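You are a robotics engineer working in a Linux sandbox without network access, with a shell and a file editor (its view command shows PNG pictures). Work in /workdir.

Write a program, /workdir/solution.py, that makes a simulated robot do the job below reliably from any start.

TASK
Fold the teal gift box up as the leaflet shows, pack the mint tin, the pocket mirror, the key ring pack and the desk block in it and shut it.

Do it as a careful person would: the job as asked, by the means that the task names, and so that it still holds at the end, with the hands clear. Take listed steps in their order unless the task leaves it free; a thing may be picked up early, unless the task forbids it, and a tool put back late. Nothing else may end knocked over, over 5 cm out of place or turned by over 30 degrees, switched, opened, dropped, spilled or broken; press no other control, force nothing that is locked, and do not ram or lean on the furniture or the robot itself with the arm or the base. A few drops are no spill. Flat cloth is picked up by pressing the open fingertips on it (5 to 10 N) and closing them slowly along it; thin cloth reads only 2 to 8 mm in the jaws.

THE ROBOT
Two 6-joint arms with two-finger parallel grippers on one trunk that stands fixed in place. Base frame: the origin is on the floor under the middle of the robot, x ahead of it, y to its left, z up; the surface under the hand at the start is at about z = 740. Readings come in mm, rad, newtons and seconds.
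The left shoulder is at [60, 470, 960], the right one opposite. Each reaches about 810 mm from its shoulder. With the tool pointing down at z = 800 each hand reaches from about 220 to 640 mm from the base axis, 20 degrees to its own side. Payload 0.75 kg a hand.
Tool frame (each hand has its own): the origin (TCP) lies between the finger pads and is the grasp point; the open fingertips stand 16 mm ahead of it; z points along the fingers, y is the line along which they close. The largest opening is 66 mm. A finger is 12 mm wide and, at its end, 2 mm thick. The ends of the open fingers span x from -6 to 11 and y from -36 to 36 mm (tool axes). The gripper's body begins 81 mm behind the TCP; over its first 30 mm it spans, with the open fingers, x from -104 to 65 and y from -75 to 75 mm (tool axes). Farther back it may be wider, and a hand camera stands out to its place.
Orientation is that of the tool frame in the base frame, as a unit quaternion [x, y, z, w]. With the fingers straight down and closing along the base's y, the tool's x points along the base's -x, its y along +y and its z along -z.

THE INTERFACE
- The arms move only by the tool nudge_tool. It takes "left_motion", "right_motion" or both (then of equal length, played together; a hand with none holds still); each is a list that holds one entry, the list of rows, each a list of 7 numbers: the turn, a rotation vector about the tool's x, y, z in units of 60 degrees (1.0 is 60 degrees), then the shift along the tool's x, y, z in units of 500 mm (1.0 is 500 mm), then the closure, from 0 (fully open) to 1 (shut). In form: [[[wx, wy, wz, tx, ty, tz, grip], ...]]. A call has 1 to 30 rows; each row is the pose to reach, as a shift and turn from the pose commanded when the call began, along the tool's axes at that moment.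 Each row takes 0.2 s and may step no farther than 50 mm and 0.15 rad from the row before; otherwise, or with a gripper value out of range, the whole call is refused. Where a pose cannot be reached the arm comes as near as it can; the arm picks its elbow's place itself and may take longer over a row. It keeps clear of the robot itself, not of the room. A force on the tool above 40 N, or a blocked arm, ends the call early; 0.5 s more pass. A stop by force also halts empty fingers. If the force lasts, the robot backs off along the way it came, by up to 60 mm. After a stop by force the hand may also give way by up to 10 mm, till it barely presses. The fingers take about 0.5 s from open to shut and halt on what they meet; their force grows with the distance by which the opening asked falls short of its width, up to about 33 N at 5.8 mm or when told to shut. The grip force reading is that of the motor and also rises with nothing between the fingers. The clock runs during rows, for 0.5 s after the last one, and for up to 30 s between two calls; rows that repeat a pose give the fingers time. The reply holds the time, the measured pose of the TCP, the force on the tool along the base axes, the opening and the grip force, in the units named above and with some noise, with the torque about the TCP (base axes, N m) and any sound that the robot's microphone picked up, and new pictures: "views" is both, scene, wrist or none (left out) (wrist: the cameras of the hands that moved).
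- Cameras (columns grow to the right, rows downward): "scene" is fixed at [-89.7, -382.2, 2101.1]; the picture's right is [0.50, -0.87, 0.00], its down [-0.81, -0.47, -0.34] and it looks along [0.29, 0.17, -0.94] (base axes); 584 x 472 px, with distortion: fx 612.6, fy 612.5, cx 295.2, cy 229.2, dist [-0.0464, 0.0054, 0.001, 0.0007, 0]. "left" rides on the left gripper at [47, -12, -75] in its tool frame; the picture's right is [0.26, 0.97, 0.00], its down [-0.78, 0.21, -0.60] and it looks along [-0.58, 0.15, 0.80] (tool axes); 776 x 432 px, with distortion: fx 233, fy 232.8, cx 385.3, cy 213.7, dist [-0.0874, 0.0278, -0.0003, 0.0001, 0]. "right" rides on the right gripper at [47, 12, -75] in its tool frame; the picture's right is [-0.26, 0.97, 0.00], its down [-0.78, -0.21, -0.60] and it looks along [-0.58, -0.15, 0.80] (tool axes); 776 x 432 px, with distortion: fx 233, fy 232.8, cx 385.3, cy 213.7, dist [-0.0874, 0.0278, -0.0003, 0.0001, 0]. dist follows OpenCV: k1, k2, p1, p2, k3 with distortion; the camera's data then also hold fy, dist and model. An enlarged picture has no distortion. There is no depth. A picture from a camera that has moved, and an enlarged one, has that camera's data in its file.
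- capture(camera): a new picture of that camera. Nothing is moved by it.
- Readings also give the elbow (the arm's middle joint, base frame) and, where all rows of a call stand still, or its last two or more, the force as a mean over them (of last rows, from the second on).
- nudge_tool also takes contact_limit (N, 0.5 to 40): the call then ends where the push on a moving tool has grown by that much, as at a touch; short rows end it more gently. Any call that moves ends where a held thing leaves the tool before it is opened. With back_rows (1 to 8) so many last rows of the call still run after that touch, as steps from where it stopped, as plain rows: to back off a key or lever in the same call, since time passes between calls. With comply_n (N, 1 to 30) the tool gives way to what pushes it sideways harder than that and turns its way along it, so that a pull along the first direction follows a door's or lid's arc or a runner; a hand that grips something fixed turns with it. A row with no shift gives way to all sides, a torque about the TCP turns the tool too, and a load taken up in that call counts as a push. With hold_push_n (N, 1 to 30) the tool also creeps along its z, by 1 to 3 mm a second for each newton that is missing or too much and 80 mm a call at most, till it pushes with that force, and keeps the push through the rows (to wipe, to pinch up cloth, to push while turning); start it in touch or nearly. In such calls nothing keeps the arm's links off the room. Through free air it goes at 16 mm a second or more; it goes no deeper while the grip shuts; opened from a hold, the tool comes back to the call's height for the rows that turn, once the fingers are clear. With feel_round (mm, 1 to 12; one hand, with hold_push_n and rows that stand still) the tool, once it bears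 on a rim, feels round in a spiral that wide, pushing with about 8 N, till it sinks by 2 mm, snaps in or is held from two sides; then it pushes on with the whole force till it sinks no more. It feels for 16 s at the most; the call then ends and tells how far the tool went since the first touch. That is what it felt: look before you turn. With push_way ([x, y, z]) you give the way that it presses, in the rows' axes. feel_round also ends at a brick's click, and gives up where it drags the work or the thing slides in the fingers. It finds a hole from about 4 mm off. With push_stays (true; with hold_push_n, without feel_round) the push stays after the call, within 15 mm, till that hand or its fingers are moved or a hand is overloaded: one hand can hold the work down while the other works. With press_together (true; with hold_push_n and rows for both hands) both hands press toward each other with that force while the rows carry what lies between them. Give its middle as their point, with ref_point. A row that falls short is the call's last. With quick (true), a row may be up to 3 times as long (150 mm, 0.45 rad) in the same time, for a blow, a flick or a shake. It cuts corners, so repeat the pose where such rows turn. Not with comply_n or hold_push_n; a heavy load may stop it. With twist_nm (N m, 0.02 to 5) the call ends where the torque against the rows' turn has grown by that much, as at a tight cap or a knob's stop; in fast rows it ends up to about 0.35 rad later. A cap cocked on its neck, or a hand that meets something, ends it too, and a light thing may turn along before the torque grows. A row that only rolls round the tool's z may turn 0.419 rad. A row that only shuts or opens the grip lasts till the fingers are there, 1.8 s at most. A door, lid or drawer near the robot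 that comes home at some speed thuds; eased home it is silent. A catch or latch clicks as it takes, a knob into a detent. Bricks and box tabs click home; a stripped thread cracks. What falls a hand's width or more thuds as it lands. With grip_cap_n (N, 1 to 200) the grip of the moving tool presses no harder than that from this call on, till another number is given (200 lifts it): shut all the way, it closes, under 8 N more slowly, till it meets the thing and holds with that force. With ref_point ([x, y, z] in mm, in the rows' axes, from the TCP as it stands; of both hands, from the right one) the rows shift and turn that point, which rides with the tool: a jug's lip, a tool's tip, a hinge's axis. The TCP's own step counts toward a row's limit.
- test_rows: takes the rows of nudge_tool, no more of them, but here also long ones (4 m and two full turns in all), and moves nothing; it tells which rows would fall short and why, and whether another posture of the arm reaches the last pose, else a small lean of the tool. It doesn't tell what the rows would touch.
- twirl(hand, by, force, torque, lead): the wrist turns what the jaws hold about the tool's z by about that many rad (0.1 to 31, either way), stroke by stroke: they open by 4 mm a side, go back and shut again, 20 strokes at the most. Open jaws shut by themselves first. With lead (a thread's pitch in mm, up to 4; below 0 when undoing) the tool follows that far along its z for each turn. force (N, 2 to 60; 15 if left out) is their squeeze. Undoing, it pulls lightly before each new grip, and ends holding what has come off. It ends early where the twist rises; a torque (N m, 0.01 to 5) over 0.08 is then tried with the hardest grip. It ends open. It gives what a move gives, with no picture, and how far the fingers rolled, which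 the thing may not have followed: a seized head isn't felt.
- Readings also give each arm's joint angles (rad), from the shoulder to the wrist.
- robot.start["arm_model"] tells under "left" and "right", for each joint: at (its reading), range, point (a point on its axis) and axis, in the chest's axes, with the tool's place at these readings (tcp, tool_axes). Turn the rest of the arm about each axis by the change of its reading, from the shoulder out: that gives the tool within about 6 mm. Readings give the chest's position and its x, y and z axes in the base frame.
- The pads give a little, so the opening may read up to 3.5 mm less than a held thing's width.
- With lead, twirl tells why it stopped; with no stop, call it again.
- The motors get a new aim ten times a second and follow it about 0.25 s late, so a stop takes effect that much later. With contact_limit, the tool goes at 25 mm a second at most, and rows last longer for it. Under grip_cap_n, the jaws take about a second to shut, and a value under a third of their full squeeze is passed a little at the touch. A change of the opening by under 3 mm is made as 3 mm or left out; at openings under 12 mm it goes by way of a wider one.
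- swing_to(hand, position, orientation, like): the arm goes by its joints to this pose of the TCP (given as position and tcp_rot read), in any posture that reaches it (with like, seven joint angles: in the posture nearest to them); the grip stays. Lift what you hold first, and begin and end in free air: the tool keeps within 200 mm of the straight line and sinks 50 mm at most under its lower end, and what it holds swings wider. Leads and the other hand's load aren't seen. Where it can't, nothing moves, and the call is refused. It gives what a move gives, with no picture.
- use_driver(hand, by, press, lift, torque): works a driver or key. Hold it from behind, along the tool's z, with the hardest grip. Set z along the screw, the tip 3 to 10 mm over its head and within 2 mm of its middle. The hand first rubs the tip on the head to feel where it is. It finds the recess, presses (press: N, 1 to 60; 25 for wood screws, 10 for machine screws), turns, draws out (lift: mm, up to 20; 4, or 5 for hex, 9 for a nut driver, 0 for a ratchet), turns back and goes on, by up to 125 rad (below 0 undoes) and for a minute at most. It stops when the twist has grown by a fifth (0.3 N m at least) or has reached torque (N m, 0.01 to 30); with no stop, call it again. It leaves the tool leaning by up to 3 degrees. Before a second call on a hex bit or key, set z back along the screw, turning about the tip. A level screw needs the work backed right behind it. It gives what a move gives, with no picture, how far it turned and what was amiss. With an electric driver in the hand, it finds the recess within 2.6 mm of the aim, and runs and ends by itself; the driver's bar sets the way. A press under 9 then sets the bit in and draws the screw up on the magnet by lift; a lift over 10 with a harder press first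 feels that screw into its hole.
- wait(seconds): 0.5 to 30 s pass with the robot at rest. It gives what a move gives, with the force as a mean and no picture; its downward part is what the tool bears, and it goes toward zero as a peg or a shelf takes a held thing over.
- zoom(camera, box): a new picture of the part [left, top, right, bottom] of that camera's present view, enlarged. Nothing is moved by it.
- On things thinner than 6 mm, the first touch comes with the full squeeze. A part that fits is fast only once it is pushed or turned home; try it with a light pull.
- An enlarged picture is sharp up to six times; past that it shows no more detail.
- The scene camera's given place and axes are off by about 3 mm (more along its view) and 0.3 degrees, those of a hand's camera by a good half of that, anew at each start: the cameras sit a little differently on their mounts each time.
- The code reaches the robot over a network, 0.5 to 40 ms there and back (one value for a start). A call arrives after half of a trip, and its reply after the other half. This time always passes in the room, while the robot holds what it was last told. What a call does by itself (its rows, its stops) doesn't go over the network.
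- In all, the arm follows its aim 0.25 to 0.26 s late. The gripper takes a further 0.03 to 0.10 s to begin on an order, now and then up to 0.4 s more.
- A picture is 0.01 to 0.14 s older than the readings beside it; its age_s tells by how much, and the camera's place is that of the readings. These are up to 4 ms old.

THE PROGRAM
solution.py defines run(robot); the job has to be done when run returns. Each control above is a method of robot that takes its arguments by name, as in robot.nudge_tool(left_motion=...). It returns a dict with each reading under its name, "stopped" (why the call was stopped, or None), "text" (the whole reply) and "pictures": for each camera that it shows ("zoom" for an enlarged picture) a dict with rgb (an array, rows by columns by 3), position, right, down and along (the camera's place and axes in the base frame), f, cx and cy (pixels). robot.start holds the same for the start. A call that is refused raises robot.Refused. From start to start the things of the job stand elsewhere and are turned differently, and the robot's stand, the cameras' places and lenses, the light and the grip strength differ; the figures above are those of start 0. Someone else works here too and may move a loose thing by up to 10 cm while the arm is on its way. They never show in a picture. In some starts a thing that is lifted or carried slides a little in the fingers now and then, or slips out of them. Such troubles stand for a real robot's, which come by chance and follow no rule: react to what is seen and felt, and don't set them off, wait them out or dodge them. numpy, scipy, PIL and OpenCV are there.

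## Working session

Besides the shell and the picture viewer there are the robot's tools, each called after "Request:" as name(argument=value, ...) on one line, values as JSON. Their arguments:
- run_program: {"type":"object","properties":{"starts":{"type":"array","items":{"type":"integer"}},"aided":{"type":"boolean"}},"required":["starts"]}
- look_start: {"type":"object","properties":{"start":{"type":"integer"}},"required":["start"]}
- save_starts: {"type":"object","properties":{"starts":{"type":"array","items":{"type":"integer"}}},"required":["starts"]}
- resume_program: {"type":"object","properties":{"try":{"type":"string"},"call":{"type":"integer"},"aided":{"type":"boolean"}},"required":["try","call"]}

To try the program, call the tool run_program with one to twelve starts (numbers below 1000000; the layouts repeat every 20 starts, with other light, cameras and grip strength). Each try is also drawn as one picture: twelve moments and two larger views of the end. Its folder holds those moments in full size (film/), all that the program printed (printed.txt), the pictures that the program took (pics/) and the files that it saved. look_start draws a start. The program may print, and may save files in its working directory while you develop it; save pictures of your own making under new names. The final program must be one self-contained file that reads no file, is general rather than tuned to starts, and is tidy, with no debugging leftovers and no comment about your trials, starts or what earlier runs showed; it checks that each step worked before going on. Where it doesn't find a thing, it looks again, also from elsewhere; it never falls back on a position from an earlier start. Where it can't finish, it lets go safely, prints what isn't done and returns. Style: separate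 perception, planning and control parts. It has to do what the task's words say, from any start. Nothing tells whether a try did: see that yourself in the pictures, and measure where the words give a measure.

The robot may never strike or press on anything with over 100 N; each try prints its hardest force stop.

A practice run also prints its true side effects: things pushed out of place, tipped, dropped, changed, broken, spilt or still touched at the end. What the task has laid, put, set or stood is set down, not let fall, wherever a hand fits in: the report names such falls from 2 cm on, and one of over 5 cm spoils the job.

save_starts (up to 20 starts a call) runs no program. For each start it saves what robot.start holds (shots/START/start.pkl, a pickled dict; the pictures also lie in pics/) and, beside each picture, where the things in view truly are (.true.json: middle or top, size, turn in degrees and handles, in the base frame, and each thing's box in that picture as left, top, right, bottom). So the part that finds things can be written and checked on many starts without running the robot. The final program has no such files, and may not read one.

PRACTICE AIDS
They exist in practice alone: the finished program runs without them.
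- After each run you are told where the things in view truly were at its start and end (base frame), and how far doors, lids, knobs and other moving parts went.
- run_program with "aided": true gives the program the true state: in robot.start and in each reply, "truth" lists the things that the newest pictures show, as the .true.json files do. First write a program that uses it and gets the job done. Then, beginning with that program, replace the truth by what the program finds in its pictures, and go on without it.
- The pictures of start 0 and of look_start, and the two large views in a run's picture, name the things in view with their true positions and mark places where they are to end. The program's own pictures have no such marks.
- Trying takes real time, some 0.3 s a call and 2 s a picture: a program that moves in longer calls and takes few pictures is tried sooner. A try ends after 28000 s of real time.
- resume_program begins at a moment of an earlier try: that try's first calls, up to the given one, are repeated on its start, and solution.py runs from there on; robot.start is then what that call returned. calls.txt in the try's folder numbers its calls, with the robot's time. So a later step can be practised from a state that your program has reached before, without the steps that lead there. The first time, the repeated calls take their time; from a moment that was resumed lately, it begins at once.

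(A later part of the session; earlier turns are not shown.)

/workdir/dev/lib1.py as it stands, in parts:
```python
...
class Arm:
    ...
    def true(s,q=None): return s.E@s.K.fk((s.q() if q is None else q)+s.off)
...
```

```bash
cd /workdir; ls; ls dev; wc -l dev/*.py
```

```text
dev
pics
runs
shots
solution.py
start0
dry.py
e1.py
e10.py
e11.py
e12.py
e13.py
e14.py
e15.py
e2.py
e3.py
e4.py
e5.py
e6.py
e7.py
e8.py
e9.py
lib0.py
lib1.py
lib2.py
mk.sh
mont.py
o.sh
t1.py
t2.py
t3.py
t4.py
vis0.py
   14 dev/dry.py
   13 dev/e1.py
   19 dev/e10.py
   21 dev/e11.py
   31 dev/e12.py
   34 dev/e13.py
   34 dev/e14.py
   11 dev/e15.py
   17 dev/e2.py
   16 dev/e3.py
   11 dev/e4.py
   30 dev/e5.py
   17 dev/e6.py
   33 dev/e7.py
   23 dev/e8.py
   21 dev/e9.py
  123 dev/lib0.py
   70 dev/lib1.py
   70 dev/lib2.py
   13 dev/mont.py
   13 dev/t1.py
   30 dev/t2.py
   12 dev/t3.py
   20 dev/t4.py
   66 dev/vis0.py
  762 total
```

```bash
cd /workdir; cat dev/lib0.py dev/lib1.py dev/lib2.py
```

```text
import math, pickle, time
import numpy as np, cv2
from scipy.spatial.transform import Rotation as Rot, Slerp
np.set_printoptions(precision=2, suppress=True, linewidth=160)
def pose(p, R):
    T=np.eye(4); T[:3,:3]=R; T[:3,3]=p; return T
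def rv(v): return Rot.from_rotvec(v).as_matrix()
def Rz(d): return rv([0,0,math.radians(d)])
def Ry(d): return rv([0,math.radians(d),0])
def Rx(d): return rv([math.radians(d),0,0])
DOWN=np.diag([-1.,1,-1])
inv=np.linalg.inv
class Stop(Exception): pass
class Bot:
    def __init__(s, robot, cmd=None):
        s.r=robot; s.last=robot.start; s.log=[]
        s.cmd={h:s.meas(h) for h in ('left','right')}
        s.grip={h:1-s.last[h+'_grip_width']/66 for h in ('left','right')}
        s.grip={h:(0 if g<0.02 else 1 if g>0.95 else g) for h,g in s.grip.items()}
    def meas(s,h): return pose(s.last[h+'_position'],Rot.from_quat(s.last[h+'_tcp_rot']).as_matrix())
    def note(s,r):
        s.last={**s.last,**r}
        t=[l for l in r.get('text','').splitlines() if not l.startswith(('left_','right_','time_s','chest')) and len(l)>3 and 'joints allow' not in l and 'stops so far' not in l and 'picture' not in l and '.png' not in l]
        if t and not r.get('pictures'): log('  TEXT',t)
        s.log.append({**{k:v for k,v in r.items() if k not in('text',)},'cmd':{h:T.copy() for h,T in s.cmd.items()}})
        return r
    def dense(s,h,way,step,turn):
        out=[];A=s.cmd[h];g=s.grip[h]
        for w in way:
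            B,g2=w if isinstance(w,tuple) else (w,g)
            d=Rot.from_matrix(A[:3,:3].T@B[:3,:3]).as_rotvec()
            n=max(1,math.ceil(np.linalg.norm(B[:3,3]-A[:3,3])/step-1e-6),math.ceil(np.linalg.norm(d)/turn-1e-6))
            for i in range(1,n+1):
                out.append((pose(A[:3,3]+(B[:3,3]-A[:3,3])*i/n,A[:3,:3]@rv(d*i/n)),g+(g2-g)*i/n))
            A,g=B,g2
        return out
    def go(s,left=None,right=None,step=40,turn=0.14,**kw):
        P={h:s.dense(h,w if isinstance(w,list) else [w],step,turn) for h,w in (('left',left),('right',right)) if w is not None}
        n=max(len(p) for p in P.values())
        for p in P.values(): p+= [p[-1]]*(n-len(p))
        views=kw.pop('views',None)
        for i in range(0,n,30):
            a={}
            for h,p in P.items():
                rows=[]
                for T,g in p[i:i+30]:
                    D=inv(s.cmd[h])@T
                    rows.append([*map(float,Rot.from_matrix(D[:3,:3]).as_rotvec()/(math.pi/3)),*map(float,D[:3,3]/500),float(min(1,max(0,g)))])
                a[h+'_motion']=[rows]
            if views and i+30>=n: a['views']=views
            r=s.r.nudge_tool(**a,**kw)
            for h,p in P.items(): s.cmd[h],s.grip[h]=p[i:i+30][-1]
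            s.note(r)
            if r['stopped'] or 'out of reach' in r.get('text',''):
                for h in P: s.resync(h)
                if not kw.get('contact_limit') and 'held thing' not in (r['stopped'] or ''): raise Stop(r['stopped'] or 'reach')
                break
        return r
    def swing(s,h,T,**kw):
        r=s.r.swing_to(hand=h,position=list(map(float,T[:3,3])),orientation=list(map(float,Rot.from_matrix(T[:3,:3]).as_quat())),**kw)
        s.cmd[h]=T.copy(); return s.note(r)
    def show(s,h,tag=''):
        M=s.meas(h);C=s.cmd[h]
        print(tag,h,'t',s.last['time_s'],'pos',M[:3,3],'err',M[:3,3]-C[:3,3],'rot',np.degrees(Rot.from_matrix(M[:3,:3]@C[:3,:3].T).as_rotvec()),'F',s.last[h+'_force'],'w',s.last[h+'_grip_width'],s.last[h+'_gripper_force'])
    def cap(s,c): return s.note(s.r.capture(camera=c))['pictures'][c]
    def zoom(s,c,box): return s.note(s.r.zoom(camera=c,box=[int(round(v)) for v in box]))['pictures']['zoom']
    def save(s): pickle.dump(s.log,open('log.pkl','wb'))
def project(pic,P):
    P=np.atleast_2d(P)-pic['position']
    z=P@pic['along'];x=P@pic['right']/z;y=P@pic['down']/z
    if 'dist' in pic:
        k1,k2,p1,p2,k3=pic['dist'];r2=x*x+y*y;k=1+k1*r2+k2*r2*r2+k3*r2**3
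        x,y=x*k+2*p1*x*y+p2*(r2+2*x*x),y*k+p1*(r2+2*y*y)+2*p2*x*y
    return np.stack([pic['cx']+pic['f']*x,pic['cy']+pic.get('fy',pic['f'])*y],-1)
def zoom_at(b,P,half,cam='scene'):
    pic=b.r.start['pictures'][cam] if cam=='scene' and 'scene' in b.r.start.get('pictures',{}) else b.cap(cam)
    u=project(pic,P)[0];h,w=pic['rgb'].shape[:2]
    hw=half*pic['f']/np.linalg.norm(np.array(P)-pic['position']);hh=hw*h/w
    x=min(max(u[0],hw),w-hw);y=min(max(u[1],hh),h-hh)
    return b.zoom(cam,[x-hw,y-hh,x+hw,y+hh])
class Kin:
    J=[0,1,3,4,5,6]
    def __init__(s,m,chest=(0,0,960)):
        s.at=np.array(m['at'])[s.J];s.rng=np.array(m['range'])[s.J]
        s.p=np.array(m['point'])[s.J]+chest;s.a=np.array(m['axis'])[s.J];s.a/=np.linalg.norm(s.a,axis=1)[:,None]
        s.T0=pose(np.array(m['tcp'])+chest,Rot.from_matrix(np.array(m['tool_axes']).T).as_matrix())
    def fk(s,q,full=False):
        T=np.eye(4);P=[];A=[]
        for p,a,d in zip(s.p,s.a,q-s.at):
            P.append(T[:3,:3]@p+T[:3,3]);A.append(T[:3,:3]@a)
            R=cv2.Rodrigues(a*d)[0];T=T@pose(p-R@p,R)
        T=T@s.T0
        return (T,np.array(P),np.array(A)) if full else T
    def jac(s,q):
        T,P,A=s.fk(q,True)
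        return T,np.vstack([np.cross(A,T[:3,3]-P).T,A.T])
    def ik(s,G,q=None,n=60):
        q=s.at.copy() if q is None else q.copy()
        W=np.array([1,1,1,200,200,200.])
        for _ in range(n):
            T,J=s.jac(q)
            e=np.r_[G[:3,3]-T[:3,3],cv2.Rodrigues(G[:3,:3]@T[:3,:3].T)[0].ravel()]*W
            if np.linalg.norm(e)<0.05: break
            J=J*W[:,None];d=np.linalg.solve(J.T@J+100*np.eye(6),J.T@e)
            q=np.clip(q+d*min(1,0.4/np.abs(d).max()),*s.rng.T)
        return q,np.linalg.norm(e)
def frame(z,x=None,y=None):
    z=np.array(z,float);z/=np.linalg.norm(z)
    if x is None: x=np.cross(y,z)
    x=np.array(x,float);x-=z*(x@z);x/=np.linalg.norm(x)
    return np.stack([x,np.cross(z,x),z],1)
def tip(p,R,off=(2.5,0,16)): return pose(np.array(p,float)-R@off,R)
def angles(b):
    return {t['name'].replace('teal gift box ',''):t['now'] for t in b.last.get('truth',[]) if 'now' in t}
def boxtruth(b):
    return [(t['centre'],t['yaw'],t['tilt']) for t in b.last.get('truth',[]) if t['name']=='teal gift box']
def settle(b,h,G,n=2,**kw):
    b.go(**{h:G},**kw)
    for _ in range(n):
        M=b.meas(h);C=b.cmd[h]
        b.go(**{h:pose(C[:3,3]+G[:3,3]-M[:3,3],G[:3,:3]@M[:3,:3].T@C[:3,:3])})
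def shift(T,d): 
    T=T.copy();T[:3,3]+=d;return T
LOG=open('out.txt','w')
def log(*a): print(*a,file=LOG,flush=True)
def rotv(R): return cv2.Rodrigues(np.ascontiguousarray(R))[0].ravel()
def grav(K,q):
    T,P,A=K.fk(q,True)
    ms=[(0.8,(P[1]+P[2])/2,2),(0.7,(P[2]+P[4])/2,3),(0.9,P[4]*.55+T[:3,3]*.45-T[:3,0]*8,6)]
    return np.array([sum(A[j]@np.cross(c-P[j],[0,0,-9.81e-3*m]) for m,c,n in ms if j<n) for j in range(6)])
class Arm:
    def __init__(s,b,h):
        s.b=b;s.h=h;s.K=Kin(b.r.start['arm_model'][h],b.r.start['chest position']) if 'arm_model' in b.r.start else Kin(ARM_MODEL[h])
        s.off=np.zeros(6);s.d=np.radians([.28,.75,.45,.22,.22,.4]);s.c=np.radians([0,.19,.11,0,0,0])
        s.s=np.zeros(6);s.qd=s.q();s.E=np.eye(4);s.bias=np.zeros(6);s.g=b.grip[h]
    def q(s):
        q=np.array(s.b.last[s.h+'_joint angles'])[Kin.J]
        return s.K.ik(s.b.meas(s.h),q)[0]
    def true(s,q=None): return s.E@s.K.fk((s.q() if q is None else q)+s.off)
    def solve(s,T,q):
        q,e=s.K.ik(inv(s.E)@T,q+s.off)
        if e>1: raise RuntimeError(f'unreachable {s.h} {T[:3,3]} {e} {q}')
        return q-s.off
    W=np.zeros(6);load=np.zeros(6);C=np.radians([.55,.2,.25,.57,.57,1.0])
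    def cmd(s): return s.K.fk(s.qd+s.load+s.s*s.d-s.c*grav(s.K,s.qd)+s.bias)
    def plan(s,way,step,turn):
        A=s.true(s.qd);g=s.g;out=[];W=s.W
        for w in way:
            w=w if isinstance(w,tuple) else (w,)
            B=w[0];g2=w[1] if len(w)>1 and w[1] is not None else g;W2=w[2] if len(w)>2 else np.zeros(6)
            d=rotv(A[:3,:3].T@B[:3,:3])
            n=max(1,math.ceil(np.linalg.norm(B[:3,3]-A[:3,3])/step-1e-6),math.ceil(np.linalg.norm(d)/turn-1e-6),math.ceil(np.linalg.norm((W2-W)[:3])/8))
            for i in range(1,n+1):
                q=s.solve(pose(A[:3,3]+(B[:3,3]-A[:3,3])*i/n,A[:3,:3]@rv(d*i/n)),s.qd)
                load=s.C*(s.K.jac(q)[1].T@((W+(W2-W)*i/n)*[.001,.001,.001,1,1,1]))
                s.s=np.clip(s.s+(q+load-s.qd-s.load)/np.radians(.15),-1,1);s.qd=q;s.load=load
                out.append((s.cmd(),g+(g2-g)*i/n))
            A,g,W=B,g2,W2
        s.g=g;s.W=W
        return out
    def trim(s):
        e=s.qd-s.q();big=np.abs(e)>np.radians([.1,.1,.12,.25,.25,.4])
        same=big&(np.sign(e)==np.sign(s.s))&(np.abs(s.s)>.99)
        s.bias+=np.where(same,e*.8,0)
        flip=big&~same
        s.bias+=np.where(flip&(np.abs(s.s)>.99),e*.5,0)
        s.s=np.where(flip,np.sign(e),s.s)
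        return [(s.cmd(),s.g)]
class Bot2(Bot):
    def __init__(s,robot):
        super().__init__(robot);s.A={h:Arm(s,h) for h in ('left','right')}
    def resync(s,h):
        a=s.A[h];s.cmd[h]=s.meas(h);a.qd=a.q();a.s=np.zeros(6);a.bias=np.zeros(6);a.W=np.zeros(6);a.load=np.zeros(6);a.g=s.grip[h]
    def jump(s,h,T):
        a=s.A[h];q=a.solve(T,a.qd);a.s=np.sign(q-a.qd);a.qd=q;a.bias[:]=0;a.W=np.zeros(6);a.load=np.zeros(6)
        s.swing(h,a.K.fk(q+a.s*a.d-a.c*grav(a.K,q)),like=list(map(float,np.insert(q,2,0))))
    def move(s,left=None,right=None,step=30,turn=0.12,trim=0,**kw):
        P={h:s.A[h].plan(w if isinstance(w,list) else [w],step,turn) for h,w in (('left',left),('right',right)) if w is not None}
        k=3 if kw.get('quick') else 1;r=s.go(**P,step=49*k,turn=.149*k,**kw)
        for _ in range(trim): r=s.go(**{h:s.A[h].trim() for h in P})
        return r
    def rep(s,h,tag=''):
        a=s.A[h];M=a.true();D=a.true(a.qd)
        log(tag,h[0],'t%.0f'%s.last['time_s'],'p',M[:3,3].round(1),'e',(M[:3,3]-D[:3,3]).round(1),'r',np.degrees(rotv(M[:3,:3]@D[:3,:3].T)).round(1),'F',s.last[h+'_force'],'w',s.last[h+'_grip_width'],s.last[h+'_gripper_force'])
    def local(s,h,B):
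        pic=s.cap(h);a=s.A[h];Mt=inv(s.meas(h))@campose(pic)
        X,n,e=fit_flat(pic,inv(a.true()@Mt)@B)
        a.E=B@inv(X)@inv(Mt)@inv(a.K.fk(a.q()+a.off))
        log('local',n,round(e,2))
    def tr(s,tag=''): log('   ',tag,{k:v for k,v in angles(s).items() if abs(v)>.5},boxtruth(s))
def clos(w): return 1-w/66
def wrench(R,F,off=(2.5,0,16)):
    F=np.array(F,float);return np.r_[F,np.cross(R@off,F)/1000]
import glob, os
from scipy.optimize import least_squares
SH={'left':np.array([60,470,960.]),'right':np.array([60,-470,960.])}
def lean(az,t,yaw):
    # tool pointing down, fingers tilted by t deg toward azimuth az; yaw = azimuth of the tool's -x
    a=math.radians(az);return rv(np.array([math.sin(a),-math.cos(a),0])*math.radians(t))@Rz(yaw)@DOWN
def az_of(h,p): return math.degrees(math.atan2(p[1]-SH[h][1],p[0]-SH[h][0]))
def park(h):
    s=1 if h=='left' else -1
    return pose([300,s*330,980],lean(0,0,-s*30))
def calibrate(b,B):
    O=[]
    for h in ('right','left'):
        a=b.A[h];s=1 if h=='right' else -1;o='left' if h=='right' else 'right'
        b.jump(o,park(o))
        c=B[:3,3]
        yy=min(c[1],-60) if h=='right' else max(c[1]+110,-20)
        V=[(330,yy,150,0,0,0),(300,yy-s*120,130,0,0,s*60),(400,yy-s*40,120,30,s*90,s*90),(320,yy-s*110,220,15,s*180,s*20),(390,yy+s*10,100,25,s*60,s*10),(300,yy,110,25,s*90,s*50)]
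        for i,(x,y,z,t,az,yaw) in enumerate(V):
            T=pose([x,y,740+z],lean(az,t,yaw))
            try: b.move(**{h:[T,T]},step=45,turn=.14)
            except RuntimeError as e: log(e);continue
            pic=b.cap(h);Mt=inv(b.meas(h))@campose(pic);q=a.q()
            X,n,e=fit_flat(pic,inv(a.true()@Mt)@B)
            if n<40: log('bad view',h,i);continue
            O.append((h,q,Mt,X,np.linalg.cholesky(inv(fit_flat.info[3]+np.diag([.5**2]*3+[.002**2]*3))).T))
            def res(x,raw=False):
                Bx=B@twist(np.r_[x[24:26],0,0,0,x[26]]);R=[]
                for hh,q,Mt,X,Wt in O:
                    k=0 if hh=='right' else 12
                    E=inv(b.A[hh].K.fk(q+x[k:k+6])@Mt@twist(x[k+6:k+12]))@Bx@inv(X);c=np.array([0,0,100.])
                    e=np.r_[tf(E,c[None])[0]-c,rotv(E[:3,:3])];R.append(e if raw else Wt@e)
                if raw: return np.array(R)
                return np.r_[np.ravel(R),x/sig]
            sig=np.r_[np.tile([.04]*6+[1.5]*3+[.004]*3,2),1,1,.005]
            if i in (0,len(V)-1):
                x=least_squares(res,np.zeros(27),x_scale=sig).x
                b.A['right'].off=x[:6];b.A['left'].off=x[12:18]
                b.A['right'].mount=twist(x[6:12]);b.A['left'].mount=twist(x[18:24])
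    log('cal',np.degrees(x[:6]),x[6:9],np.degrees(x[12:18]),x[18:21],x[24:26],np.degrees(x[26]));log(res(x,True)[:,:3].std(0),np.degrees(res(x,True)[:,3:].std(0)))
    return B@twist(np.r_[x[24:26],0,0,0,x[26]])
PIV={'right side':(96.5,0),'left side':(-96.5,0),'front wall':(0,-101.5),'back wall':(0,101.5)}
def truthB(b):
    T={t['name'].replace('teal gift box','').strip():t for t in b.last['truth']}
    L=[(v,T[k]['pivot'][:2]) for k,v in PIV.items() if k in T]
    if '' in T: L.append(((0,0),T['']['centre'][:2]))
    P,Q=np.array([l[0] for l in L],float),np.array([l[1] for l in L],float)
    H=(P-P.mean(0)).T@(Q-Q.mean(0));a=math.degrees(math.atan2(H[0,1]-H[1,0],H[0,0]+H[1,1]))
    if len(L)<3: a=T['']['yaw']
    R=Rz(a);return pose([*(Q.mean(0)-R[:2,:2]@P.mean(0)),740],R)
def look(b,tag='',half=260):
    u=project(b.scene,b.B[:3,3]+[0,0,30])[0];h,w=b.scene['rgb'].shape[:2]
    hw=half*b.scene['f']/np.linalg.norm(b.B[:3,3]-b.scene['position']);hh=hw*h/w
    x=min(max(u[0],hw),w-hw);y=min(max(u[1],hh),h-hh)
    b.zoom('scene',[x-hw,y-hh,x+hw,y+hh]);b.tr(tag)
def ckpt(b,name):
    d={k:v for k,v in vars(b).items() if k not in('r','log','A')}
    d['A']={h:({k:v for k,v in vars(a).items() if k not in('b','K')},vars(a.K)) for h,a in b.A.items()}
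    pickle.dump(d,open(f'ck_{name}.pkl','wb'));log('CKPT',name,b.last['time_s'])
def begin(robot):
    if robot.start['time_s']==0:
        b=Bot2(robot);b.scene=robot.start['pictures']['scene'];b.stage='start';return b
    for f in sorted(glob.glob('/workdir/runs/*/ck_*.pkl'))[::-1]:
        d=pickle.load(open(f,'rb'))
        if abs(d['last']['time_s']-robot.start['time_s'])<1.5 and all(np.allclose(d['last'][k],robot.start[k],atol=.5) for k in ('left_position','right_position')):
            b=Bot2.__new__(Bot2);A=d.pop('A');vars(b).update(d);b.r=robot;b.log=[];b.A={}
            for h,(v,k) in A.items():
                a=b.A[h]=Arm.__new__(Arm);vars(a).update(v);a.b=b;a.K=Kin.__new__(Kin);vars(a.K).update(k)
            b.stage=os.path.basename(f)[3:-4];log('resumed',f);return b
    raise RuntimeError('no checkpoint')
```

```bash
cd /workdir; cat dev/vis0.py dev/e14.py dev/e15.py dev/dry.py dev/mk.sh dev/o.sh dev/mont.py; ls runs; ls start0/pics
```

```text
TH=2.6
HALF=[(0,-205.6),(36,-205.6),(37.5,-208.5),(69,-208.5),(70.4,-205.6),(90.7,-205.6),(93.8,-158),(93.8,-151.6),(97.8,-151.6),(97.8,-101),None,(99.2,-157.2),(134,-157.2),(144,-136.8),(144,-98),(146.2,-98),(146.2,99.6),(144,99.6),(144,136.8),(134,156.4),(99.2,156.4),None,(92.6,159.2),(105,165),(118,178),(134,204.8),(134,322.8),(93,338.4),(92.6,346),(87,346),(75.6,388),(0,388)]
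SLOT=[(34.8,-96.8),(34.8,-92),(71.6,-92),(71.6,-96.8),(34.8,-96.8)]
def outline(step=5):
    P=[];N=[];I=[]
    k=0
    for line in (HALF,SLOT):
        for a,b in zip(line,line[1:]):
            k+=1
            if a is None or b is None: continue
            a,b=np.array(a,float),np.array(b,float);L=np.linalg.norm(b-a)
            if L<8: continue
            n=max(1,int(L/step));d=(b-a)/L
            for t in (np.arange(n)+.5)/n:
                for s in (1,-1):
                    p=a+(b-a)*t;P.append([p[0]*s,p[1],0]);N.append([d[1]*s,-d[0],0]);I.append(k*s)
    return np.array(P),np.array(N),np.array(I)
def campose(pic): return pose(pic['position'],Rot.from_matrix(np.stack([pic['right'],pic['down'],pic['along']],1)).as_matrix())
def lens(pic,Q):
    z=np.maximum(Q[:,2],1e-3);x=Q[:,0]/z;y=Q[:,1]/z
    if 'dist' in pic:
        k1,k2,p1,p2,k3=pic['dist'];r2=np.minimum(x*x+y*y,6);k=1+k1*r2+k2*r2*r2+k3*r2**3
        x,y=x*k+2*p1*x*y+p2*(r2+2*x*x),y*k+p1*(r2+2*y*y)+2*p2*x*y
    return np.stack([pic['cx']+pic['f']*x,pic['cy']+pic.get('fy',pic['f'])*y],-1)
def tf(T,P): return P@T[:3,:3].T+T[:3,3]
def twist(v,c=np.zeros(3)):
    R=rv(v[3:]);return pose(v[:3]+c-R@c,R)
def fit_flat(pic,X,radii=(40,30,20,12,8,5,4,3,3),draw=None):
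    # X: box -> camera
    rgb=cv2.GaussianBlur(pic['rgb'].astype(np.float32),(0,0),0.7)
    r,g,bl=rgb[...,0],rgb[...,1],rgb[...,2]
    teal=(g-r)/(g+r+20)
    img=np.dstack([teal,r,g-r])
    P0,N,I=outline();h,w=r.shape
    for rad in radii:
        eye=inv(X)[:3,3]
        P=P0.copy();P[:,2]=np.where(((eye-P0)*N).sum(1)>0,0,TH)
        Q=tf(X,P);u=lens(pic,Q);D=np.cross([0,0,1],N)
        t=lens(pic,tf(X,P+D*.5))-u;n=np.stack([t[:,1],-t[:,0]],1);n/=np.linalg.norm(n,axis=1)[:,None]+1e-9
        n*=np.sign(((lens(pic,tf(X,P+N*.5))-u)*n).sum(1))[:,None]
        s=np.arange(-rad-3,rad+3.01,.5)
        S=(u[:,None]+n[:,None]*s[None,:,None]).astype(np.float32)
        V=cv2.remap(img,S,None,cv2.INTER_LINEAR,borderValue=(0,0,0))
        tin=V[:,:-12,0];tout=V[:,12:,0];rout=V[:,12:,1]
        G=(V[:,7:-5,1]-V[:,5:-7,1])
        ok=(tin>.13)&(tout<.03)&(rout>60)
        sc=np.where(ok,G,0);k=np.clip(sc.argmax(1),1,sc.shape[1]-2);a=np.arange(len(k))
        g0,g1,g2=G[a,k-1],G[a,k],G[a,k+1]
        d=s[6:-6][k]+.5*np.clip((g0-g2)/(2*(g0-2*g1+g2)-1e-6),-1,1)
        good=(sc[a,k]>6)&(Q[:,2]>20)&(u[:,0]>2)&(u[:,0]<w-3)&(u[:,1]>2)&(u[:,1]<h-3)
        if good.sum()<12: return X,0,9
        c=np.array([0,0,100.])
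        J=np.stack([((lens(pic,tf(twist(np.eye(6)[j]*e,c),Q))-u)*n).sum(1)/e for j,e in enumerate([.1]*3+[1e-3]*3)],1)[good];d=d[good]
        x=np.zeros(6);L=np.diag([1/10**2]*3+[1/.1**2]*3)*rad
        for _ in range(6):
            wt=1/(1+((d-J@x)/(rad*.2))**2)**2
            x=np.linalg.solve(J.T@(J*wt[:,None])+L,J.T@(wt*d))
        X=twist(x,c)@X
    res=d-J@x
    if draw is not None:
        im=pic['rgb'].copy()
        for p in lens(pic,tf(X,P))[Q[:,2]>20]: cv2.circle(im,tuple(map(int,np.clip(p,-1e4,1e4))),1,(255,0,0),-1)
        for p in u[good]: cv2.circle(im,tuple(map(int,p)),1,(255,255,0),-1)
        draw.append(im)
    fit_flat.info=(I[good],res,Q[good,2]/pic['f'],np.linalg.inv(J.T@(J*wt[:,None])/.4**2+L))
    return X,good.sum(),np.median(np.abs(res))
FL={'right side':((96.5,-20),(1,0),49.7),'left side':((-96.5,20),(-1,0),49.7),'right lid wing':((91.6,250),(1,0),42.4),'left lid wing':((-91.6,260),(-1,0),42.4),'lid flap':((0,346),(0,1),42),'inner wall':((0,-158),(0,-1),47.6)}
def pry(b,h,name,th0,roll,hold,S=15,N=22,d=5,turn=.07,sg=1,pinch=False,r0=-2.5,**kw):
    c,u,L=FL[name];B=b.B;RB=B[:3,:3];u=RB@[*u,0];c=(B@[*c,0,1])[:3];up=np.array([0,0,1.]);v=np.cross(u,up)
    R0=frame(-up,y=sg*u)
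    def P(z,roll,w,g=None,N=0):
        R=rv(v*math.radians(roll))@R0;off=(2.5,-sg*(w/2+1),16)
        return (tip(c-(d+1)*u+z*up,R,off),clos(w) if g is None else g,wrench(R,[0,0,-N],off))
    mv=lambda way,**k:b.move(**{h:way},**k)
    def ang(): b.zoom(h,[288,58,588,225]);return angles(b).get(name)
    w=d+L*math.cos(math.radians(th0));w0=min(66,w+8)
    mv([P(70,r0,w0),P(8,r0,w0),P(8,r0,w0)],trim=1,grip_cap_n=S)
    mv([P(2,r0,w0),P(2,r0,w0,N=N)],step=8)
    w=3 if pinch else w-1
    g=clos(max(0,w-12))
    if pinch: mv([P(2,r0,w,g,N)]*3,step=5)
    mv([P(2,r0,w,g,N)]*5);w1=b.last[h+'_grip_width'];a1=ang()
    mv([P(2,r,w,g,np.interp(r,[r0,15],[N,16])) for r in np.linspace(r0,roll,math.ceil((roll-r0)/math.degrees(turn))+1)[1:]],turn=.14,**kw)
    a2=ang()
    if hold: b.note(b.r.wait(seconds=hold))
    a3=ang();w2=b.last[h+'_grip_width']
    mv([P(2,roll,w,g)]);mv([P(2,roll,w,0)]*3);a4=ang();mv([P(10,roll,w,0),P(25,r0,w,0),P(70,r0,w,0)])
    log(name,'from',th0,'roll',roll,'hold',hold,'S',S,'w',round(w,1),w1,w2,'ang',a1,a2,a3,a4);look(b)
    if 'DRY' in globals(): return th0+10
    b.B=truthB(b);return angles(b).get(name,th0)
def run(robot):
    b=begin(robot)
    th=0
    for roll,hold in ((12,30),(25,0),(25,0),(25,10),(45,0),(45,10)):
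        if th>45: break
        th=pry(b,'right','right side',th,roll,hold)
    ckpt(b,'half')
    for roll,hold in ((0,0),(0,10),(20,0),(20,30),(35,0),(35,10)):
        th=pry(b,'right','right side',th,roll,hold,S=25,d=2,pinch=True,N=10)
    ckpt(b,'side');b.save()
def test(b,h,T):
    D=inv(b.cmd[h])@T
    row=[*map(float,Rot.from_matrix(D[:3,:3]).as_rotvec()/(math.pi/3)),*map(float,D[:3,3]/500),0.]
    r=b.r.test_rows(**{h+'_motion':[[row]]});return r
def run(robot):
    b=begin(robot)
    for T in (pose([330,-300,830],lean(180,30,180-1)),pose([300,-330,800],lean(0,0,-130))):
        b.move(right=[shift(T,[0,0,60]),T,T]);b.cap('right')
    b.move(right=[pose([330,-250,900],lean(0,0,90))]*2)
    r=test(b,'right',pose([200,-250,760],lean(0,0,90)));log({k:v for k,v in r.items() if k!='pictures'})
    b.save()
# dry run of solution.py from a checkpoint: kinematics only.  usage: dry.py runs/NNN/ck_x.pkl
import sys,pickle,os,numpy as np
ck=os.path.abspath(sys.argv[1]);os.makedirs('/tmp/dry',exist_ok=True);os.chdir('/tmp/dry')
g={};exec(open('/workdir/solution.py').read(),g)
d=pickle.load(open(ck,'rb'))
class R:
    start=d['last']
    def __getattr__(s,n): return lambda **k:{'stopped':None,'pictures':{'zoom':None,'left':None,'right':None,'scene':None}}
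def note(s,r):
    for h,a in s.A.items():
        T=a.K.fk(a.qd);s.last[h+'_position']=T[:3,3];s.last[h+'_tcp_rot']=g['Rot'].from_matrix(T[:3,:3]).as_quat();s.last[h+'_joint angles']=np.insert(a.qd,2,0)
    return r
g['Bot'].note=note;g['DRY']=True
g['run'](R());print('dry ok')
#!/bin/bash
cd /workdir; cat "$@" > solution.py
#!/bin/bash
cd /workdir; d=$(ls -d runs/* | tail -1); echo $d; cut -c1-${1:-200} $d/out.txt
import sys
from PIL import Image, ImageDraw
def mont(fs,cols,out='/workdir/pics/m.png',scale=1):
    ims=[Image.open(f).convert('RGB') for f in fs]
    ims=[i.resize((int(i.width*scale),int(i.height*scale))) for i in ims]
    w=max(i.width for i in ims);h=max(i.height for i in ims)
    W=Image.new('RGB',(w*cols,h*((len(ims)+cols-1)//cols)))
    for k,i in enumerate(ims):
        ImageDraw.Draw(i).text((3,3),fs[k].split('/')[-1],fill=(255,255,0))
        W.paste(i,(w*(k%cols),h*(k//cols)))
    W.save(out)
if __name__=='__main__':
    mont(sys.argv[3:],int(sys.argv[1]),scale=float(sys.argv[2]))
002_start1
003_start0
004_start10
005_start14
006_start14
007_start0
007_start10
007_start14
008_start10
009_start0
009_start10
010_start10
011_start10
012_start10
013_start10
014_start10
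015_start10
016_start10
017_start10
018_start10
019_start10
020_start10
021_start10
022_start10
023_start10
024_start10
000_left.json
000_left.png
000_right.json
000_right.png
000_scene.json
000_scene.png
```

View /workdir/start0/pics/000_scene.png

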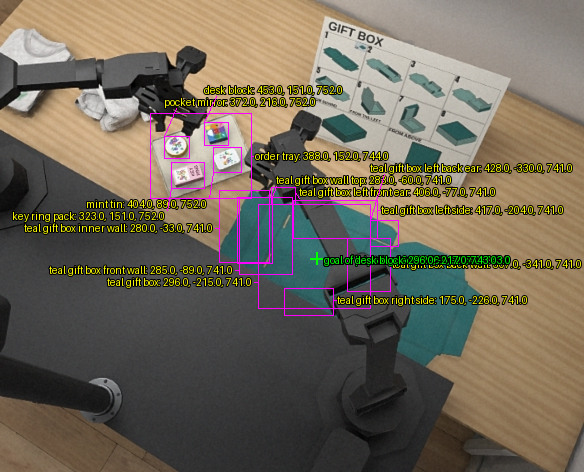

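```bash
cd /workdir; ls pics runs/024_start10 runs/024_start10/film runs/002_start1/pics runs/003_start0/pics | head -120; python3 - <<'E'
import json
d=json.load(open('/workdir/shots/10/pics/000_scene.true.json'))
for t in d['things']: print(t)
E
```

```text
pics:
m.png
m0.png
m1.png

runs/002_start1/pics:
000_left.json
000_left.png
000_right.json
000_right.png
000_scene.json
000_scene.png

runs/003_start0/pics:
000_left.json
000_left.png
000_right.json
000_right.png
000_scene.json
000_scene.png
001_zoom.json
001_zoom.png
002_zoom.json
002_zoom.png
003_zoom.json
003_zoom.png
004_zoom.json
004_zoom.png
005_zoom.json
005_zoom.png
006_zoom.json
006_zoom.png

runs/024_start10:
calls.txt
ck_half.pkl
ck_side.pkl
film
film.png
log.pkl
out.txt
pics
printed.txt
solution.py

runs/024_start10/film:
00_29s.png
01_70s.png
02_82s.png
03_93s.png
04_105s.png
05_122s.png
06_151s.png
07_168s.png
08_196s.png
09_241s.png
10_269s.png
11_284s.png
{'name': 'teal gift box', 'centre': [406.0, -191.0, 741.0], 'size': [193.0, 203.0, 3.0], 'yaw': 162.0, 'tilt': 0, 'foot_top_z': [740.0, 743.0], 'box': [308, 210, 385, 313]}
{'name': 'mint tin', 'centre': [429.0, 176.0, 752.0], 'size': [44.0, 59.0, 17.0], 'yaw': -10.0, 'tilt': 0, 'foot_top_z': [744.0, 761.0], 'box': [227, 151, 251, 176]}
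{'name': 'teal gift box inside', 'top': [405.0, -192.0, 743.0], 'size': [166.0, 166.0], 'yaw': 162.0}
{'name': 'pocket mirror', 'centre': [531.0, 258.0, 752.0], 'size': [56.0, 56.0, 16.0], 'yaw': 7.0, 'tilt': 0, 'foot_top_z': [744.0, 760.0], 'box': [233, 110, 254, 130]}
{'name': 'key ring pack', 'centre': [451.0, 276.0, 752.0], 'size': [42.0, 70.0, 17.0], 'yaw': -16.0, 'tilt': 0, 'foot_top_z': [744.0, 761.0], 'box': [206, 121, 232, 150]}
{'name': 'desk block', 'centre': [507.0, 157.0, 752.0], 'size': [46.0, 46.0, 17.0], 'yaw': -17.0, 'tilt': 0, 'foot_top_z': [744.0, 761.0], 'box': [252, 137, 275, 160]}
{'name': 'teal gift box right side', 'centre': [290.0, -153.0, 741.0], 'moves': 'turns', 'axis': [0.31, 0.95, 0.0], 'pivot': [314.0, -161.0, 741.0], 'now': 0.0, 'shut_open': [90.0, 0.0]}
{'name': 'teal gift box right front ear', 'centre': [329.0, -32.0, 741.0], 'handles': [[341.0, -12.0, 741.0]], 'moves': 'turns', 'axis': [0.95, -0.31, 0.0], 'pivot': [320.0, -60.0, 741.0], 'now': -0.0, 'shut_open': [90.0, 0.0], 'box': [259, 231, 274, 253]}
{'name': 'teal gift box front wall', 'centre': [445.0, -70.0, 741.0], 'moves': 'turns', 'axis': [0.95, -0.31, 0.0], 'pivot': [437.0, -94.0, 741.0], 'now': -0.0, 'shut_open': [90.0, 0.0], 'box': [309, 198, 345, 228]}
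{'name': 'teal gift box wall top', 'centre': [454.0, -43.0, 741.0], 'moves': 'turns', 'axis': [0.95, -0.31, 0.0], 'pivot': [453.0, -47.0, 741.0], 'now': -0.0, 'shut_open': [90.0, 0.0]}
{'name': 'order tray', 'centre': [480.0, 217.0, 744.0], 'size': [170.0, 220.0, 8.0], 'yaw': -13.0, 'tilt': 0, 'foot_top_z': [740.0, 748.0], 'box': [197, 99, 288, 189]}
{'name': 'teal gift box inner wall', 'centre': [462.0, -17.0, 741.0], 'handles': [[467.0, -1.0, 741.0]], 'moves': 'turns', 'axis': [0.95, -0.31, 0.0], 'pivot': [455.0, -40.0, 741.0], 'now': 0.0, 'shut_open': [90.0, 0.0], 'box': [266, 187, 309, 210]}
{'name': 'teal gift box right back ear', 'centre': [251.0, -273.0, 741.0], 'handles': [[249.0, -295.0, 741.0]], 'moves': 'turns', 'axis': [-0.95, 0.31, 0.0], 'pivot': [259.0, -246.0, 741.0], 'now': 0.0, 'shut_open': [90.0, 0.0], 'box': [323, 321, 330, 336]}
{'name': 'teal gift box back wall', 'centre': [366.0, -311.0, 741.0], 'moves': 'turns', 'axis': [-0.95, 0.31, 0.0], 'pivot': [374.0, -287.0, 741.0], 'now': -0.0, 'shut_open': [90.0, 0.0], 'box': [322, 277, 395, 331]}
{'name': 'white printed t-shirt', 'centre': [536.0, 465.0, 764.0], 'corners': [[445.0, 556.0, 752.0], [515.0, 361.0, 751.0], [631.0, 397.0, 742.0], [543.0, 587.0, 767.0]], 'top_z': 808.0, 'own_corners': [[529.0, 495.0, 741.0], [517.0, 473.0, 741.0], [560.0, 416.0, 741.0], [456.0, 481.0, 747.0]], 'lies_open': 0.23, 'neck': [597.0, 466.0, 750.0], 'box': [157, 45, 234, 104]}
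{'name': 'teal gift box left side', 'centre': [521.0, -228.0, 741.0], 'moves': 'turns', 'axis': [-0.31, -0.95, 0.0], 'pivot': [497.0, -221.0, 741.0], 'now': 0.0, 'shut_open': [90.0, 0.0], 'box': [346, 203, 401, 275]}
```

```bash
cd /workdir; python3 dev/mont.py 3 0.6 runs/003_start0/pics/00[1-6]_zoom.png
```

```text
(no output)
```

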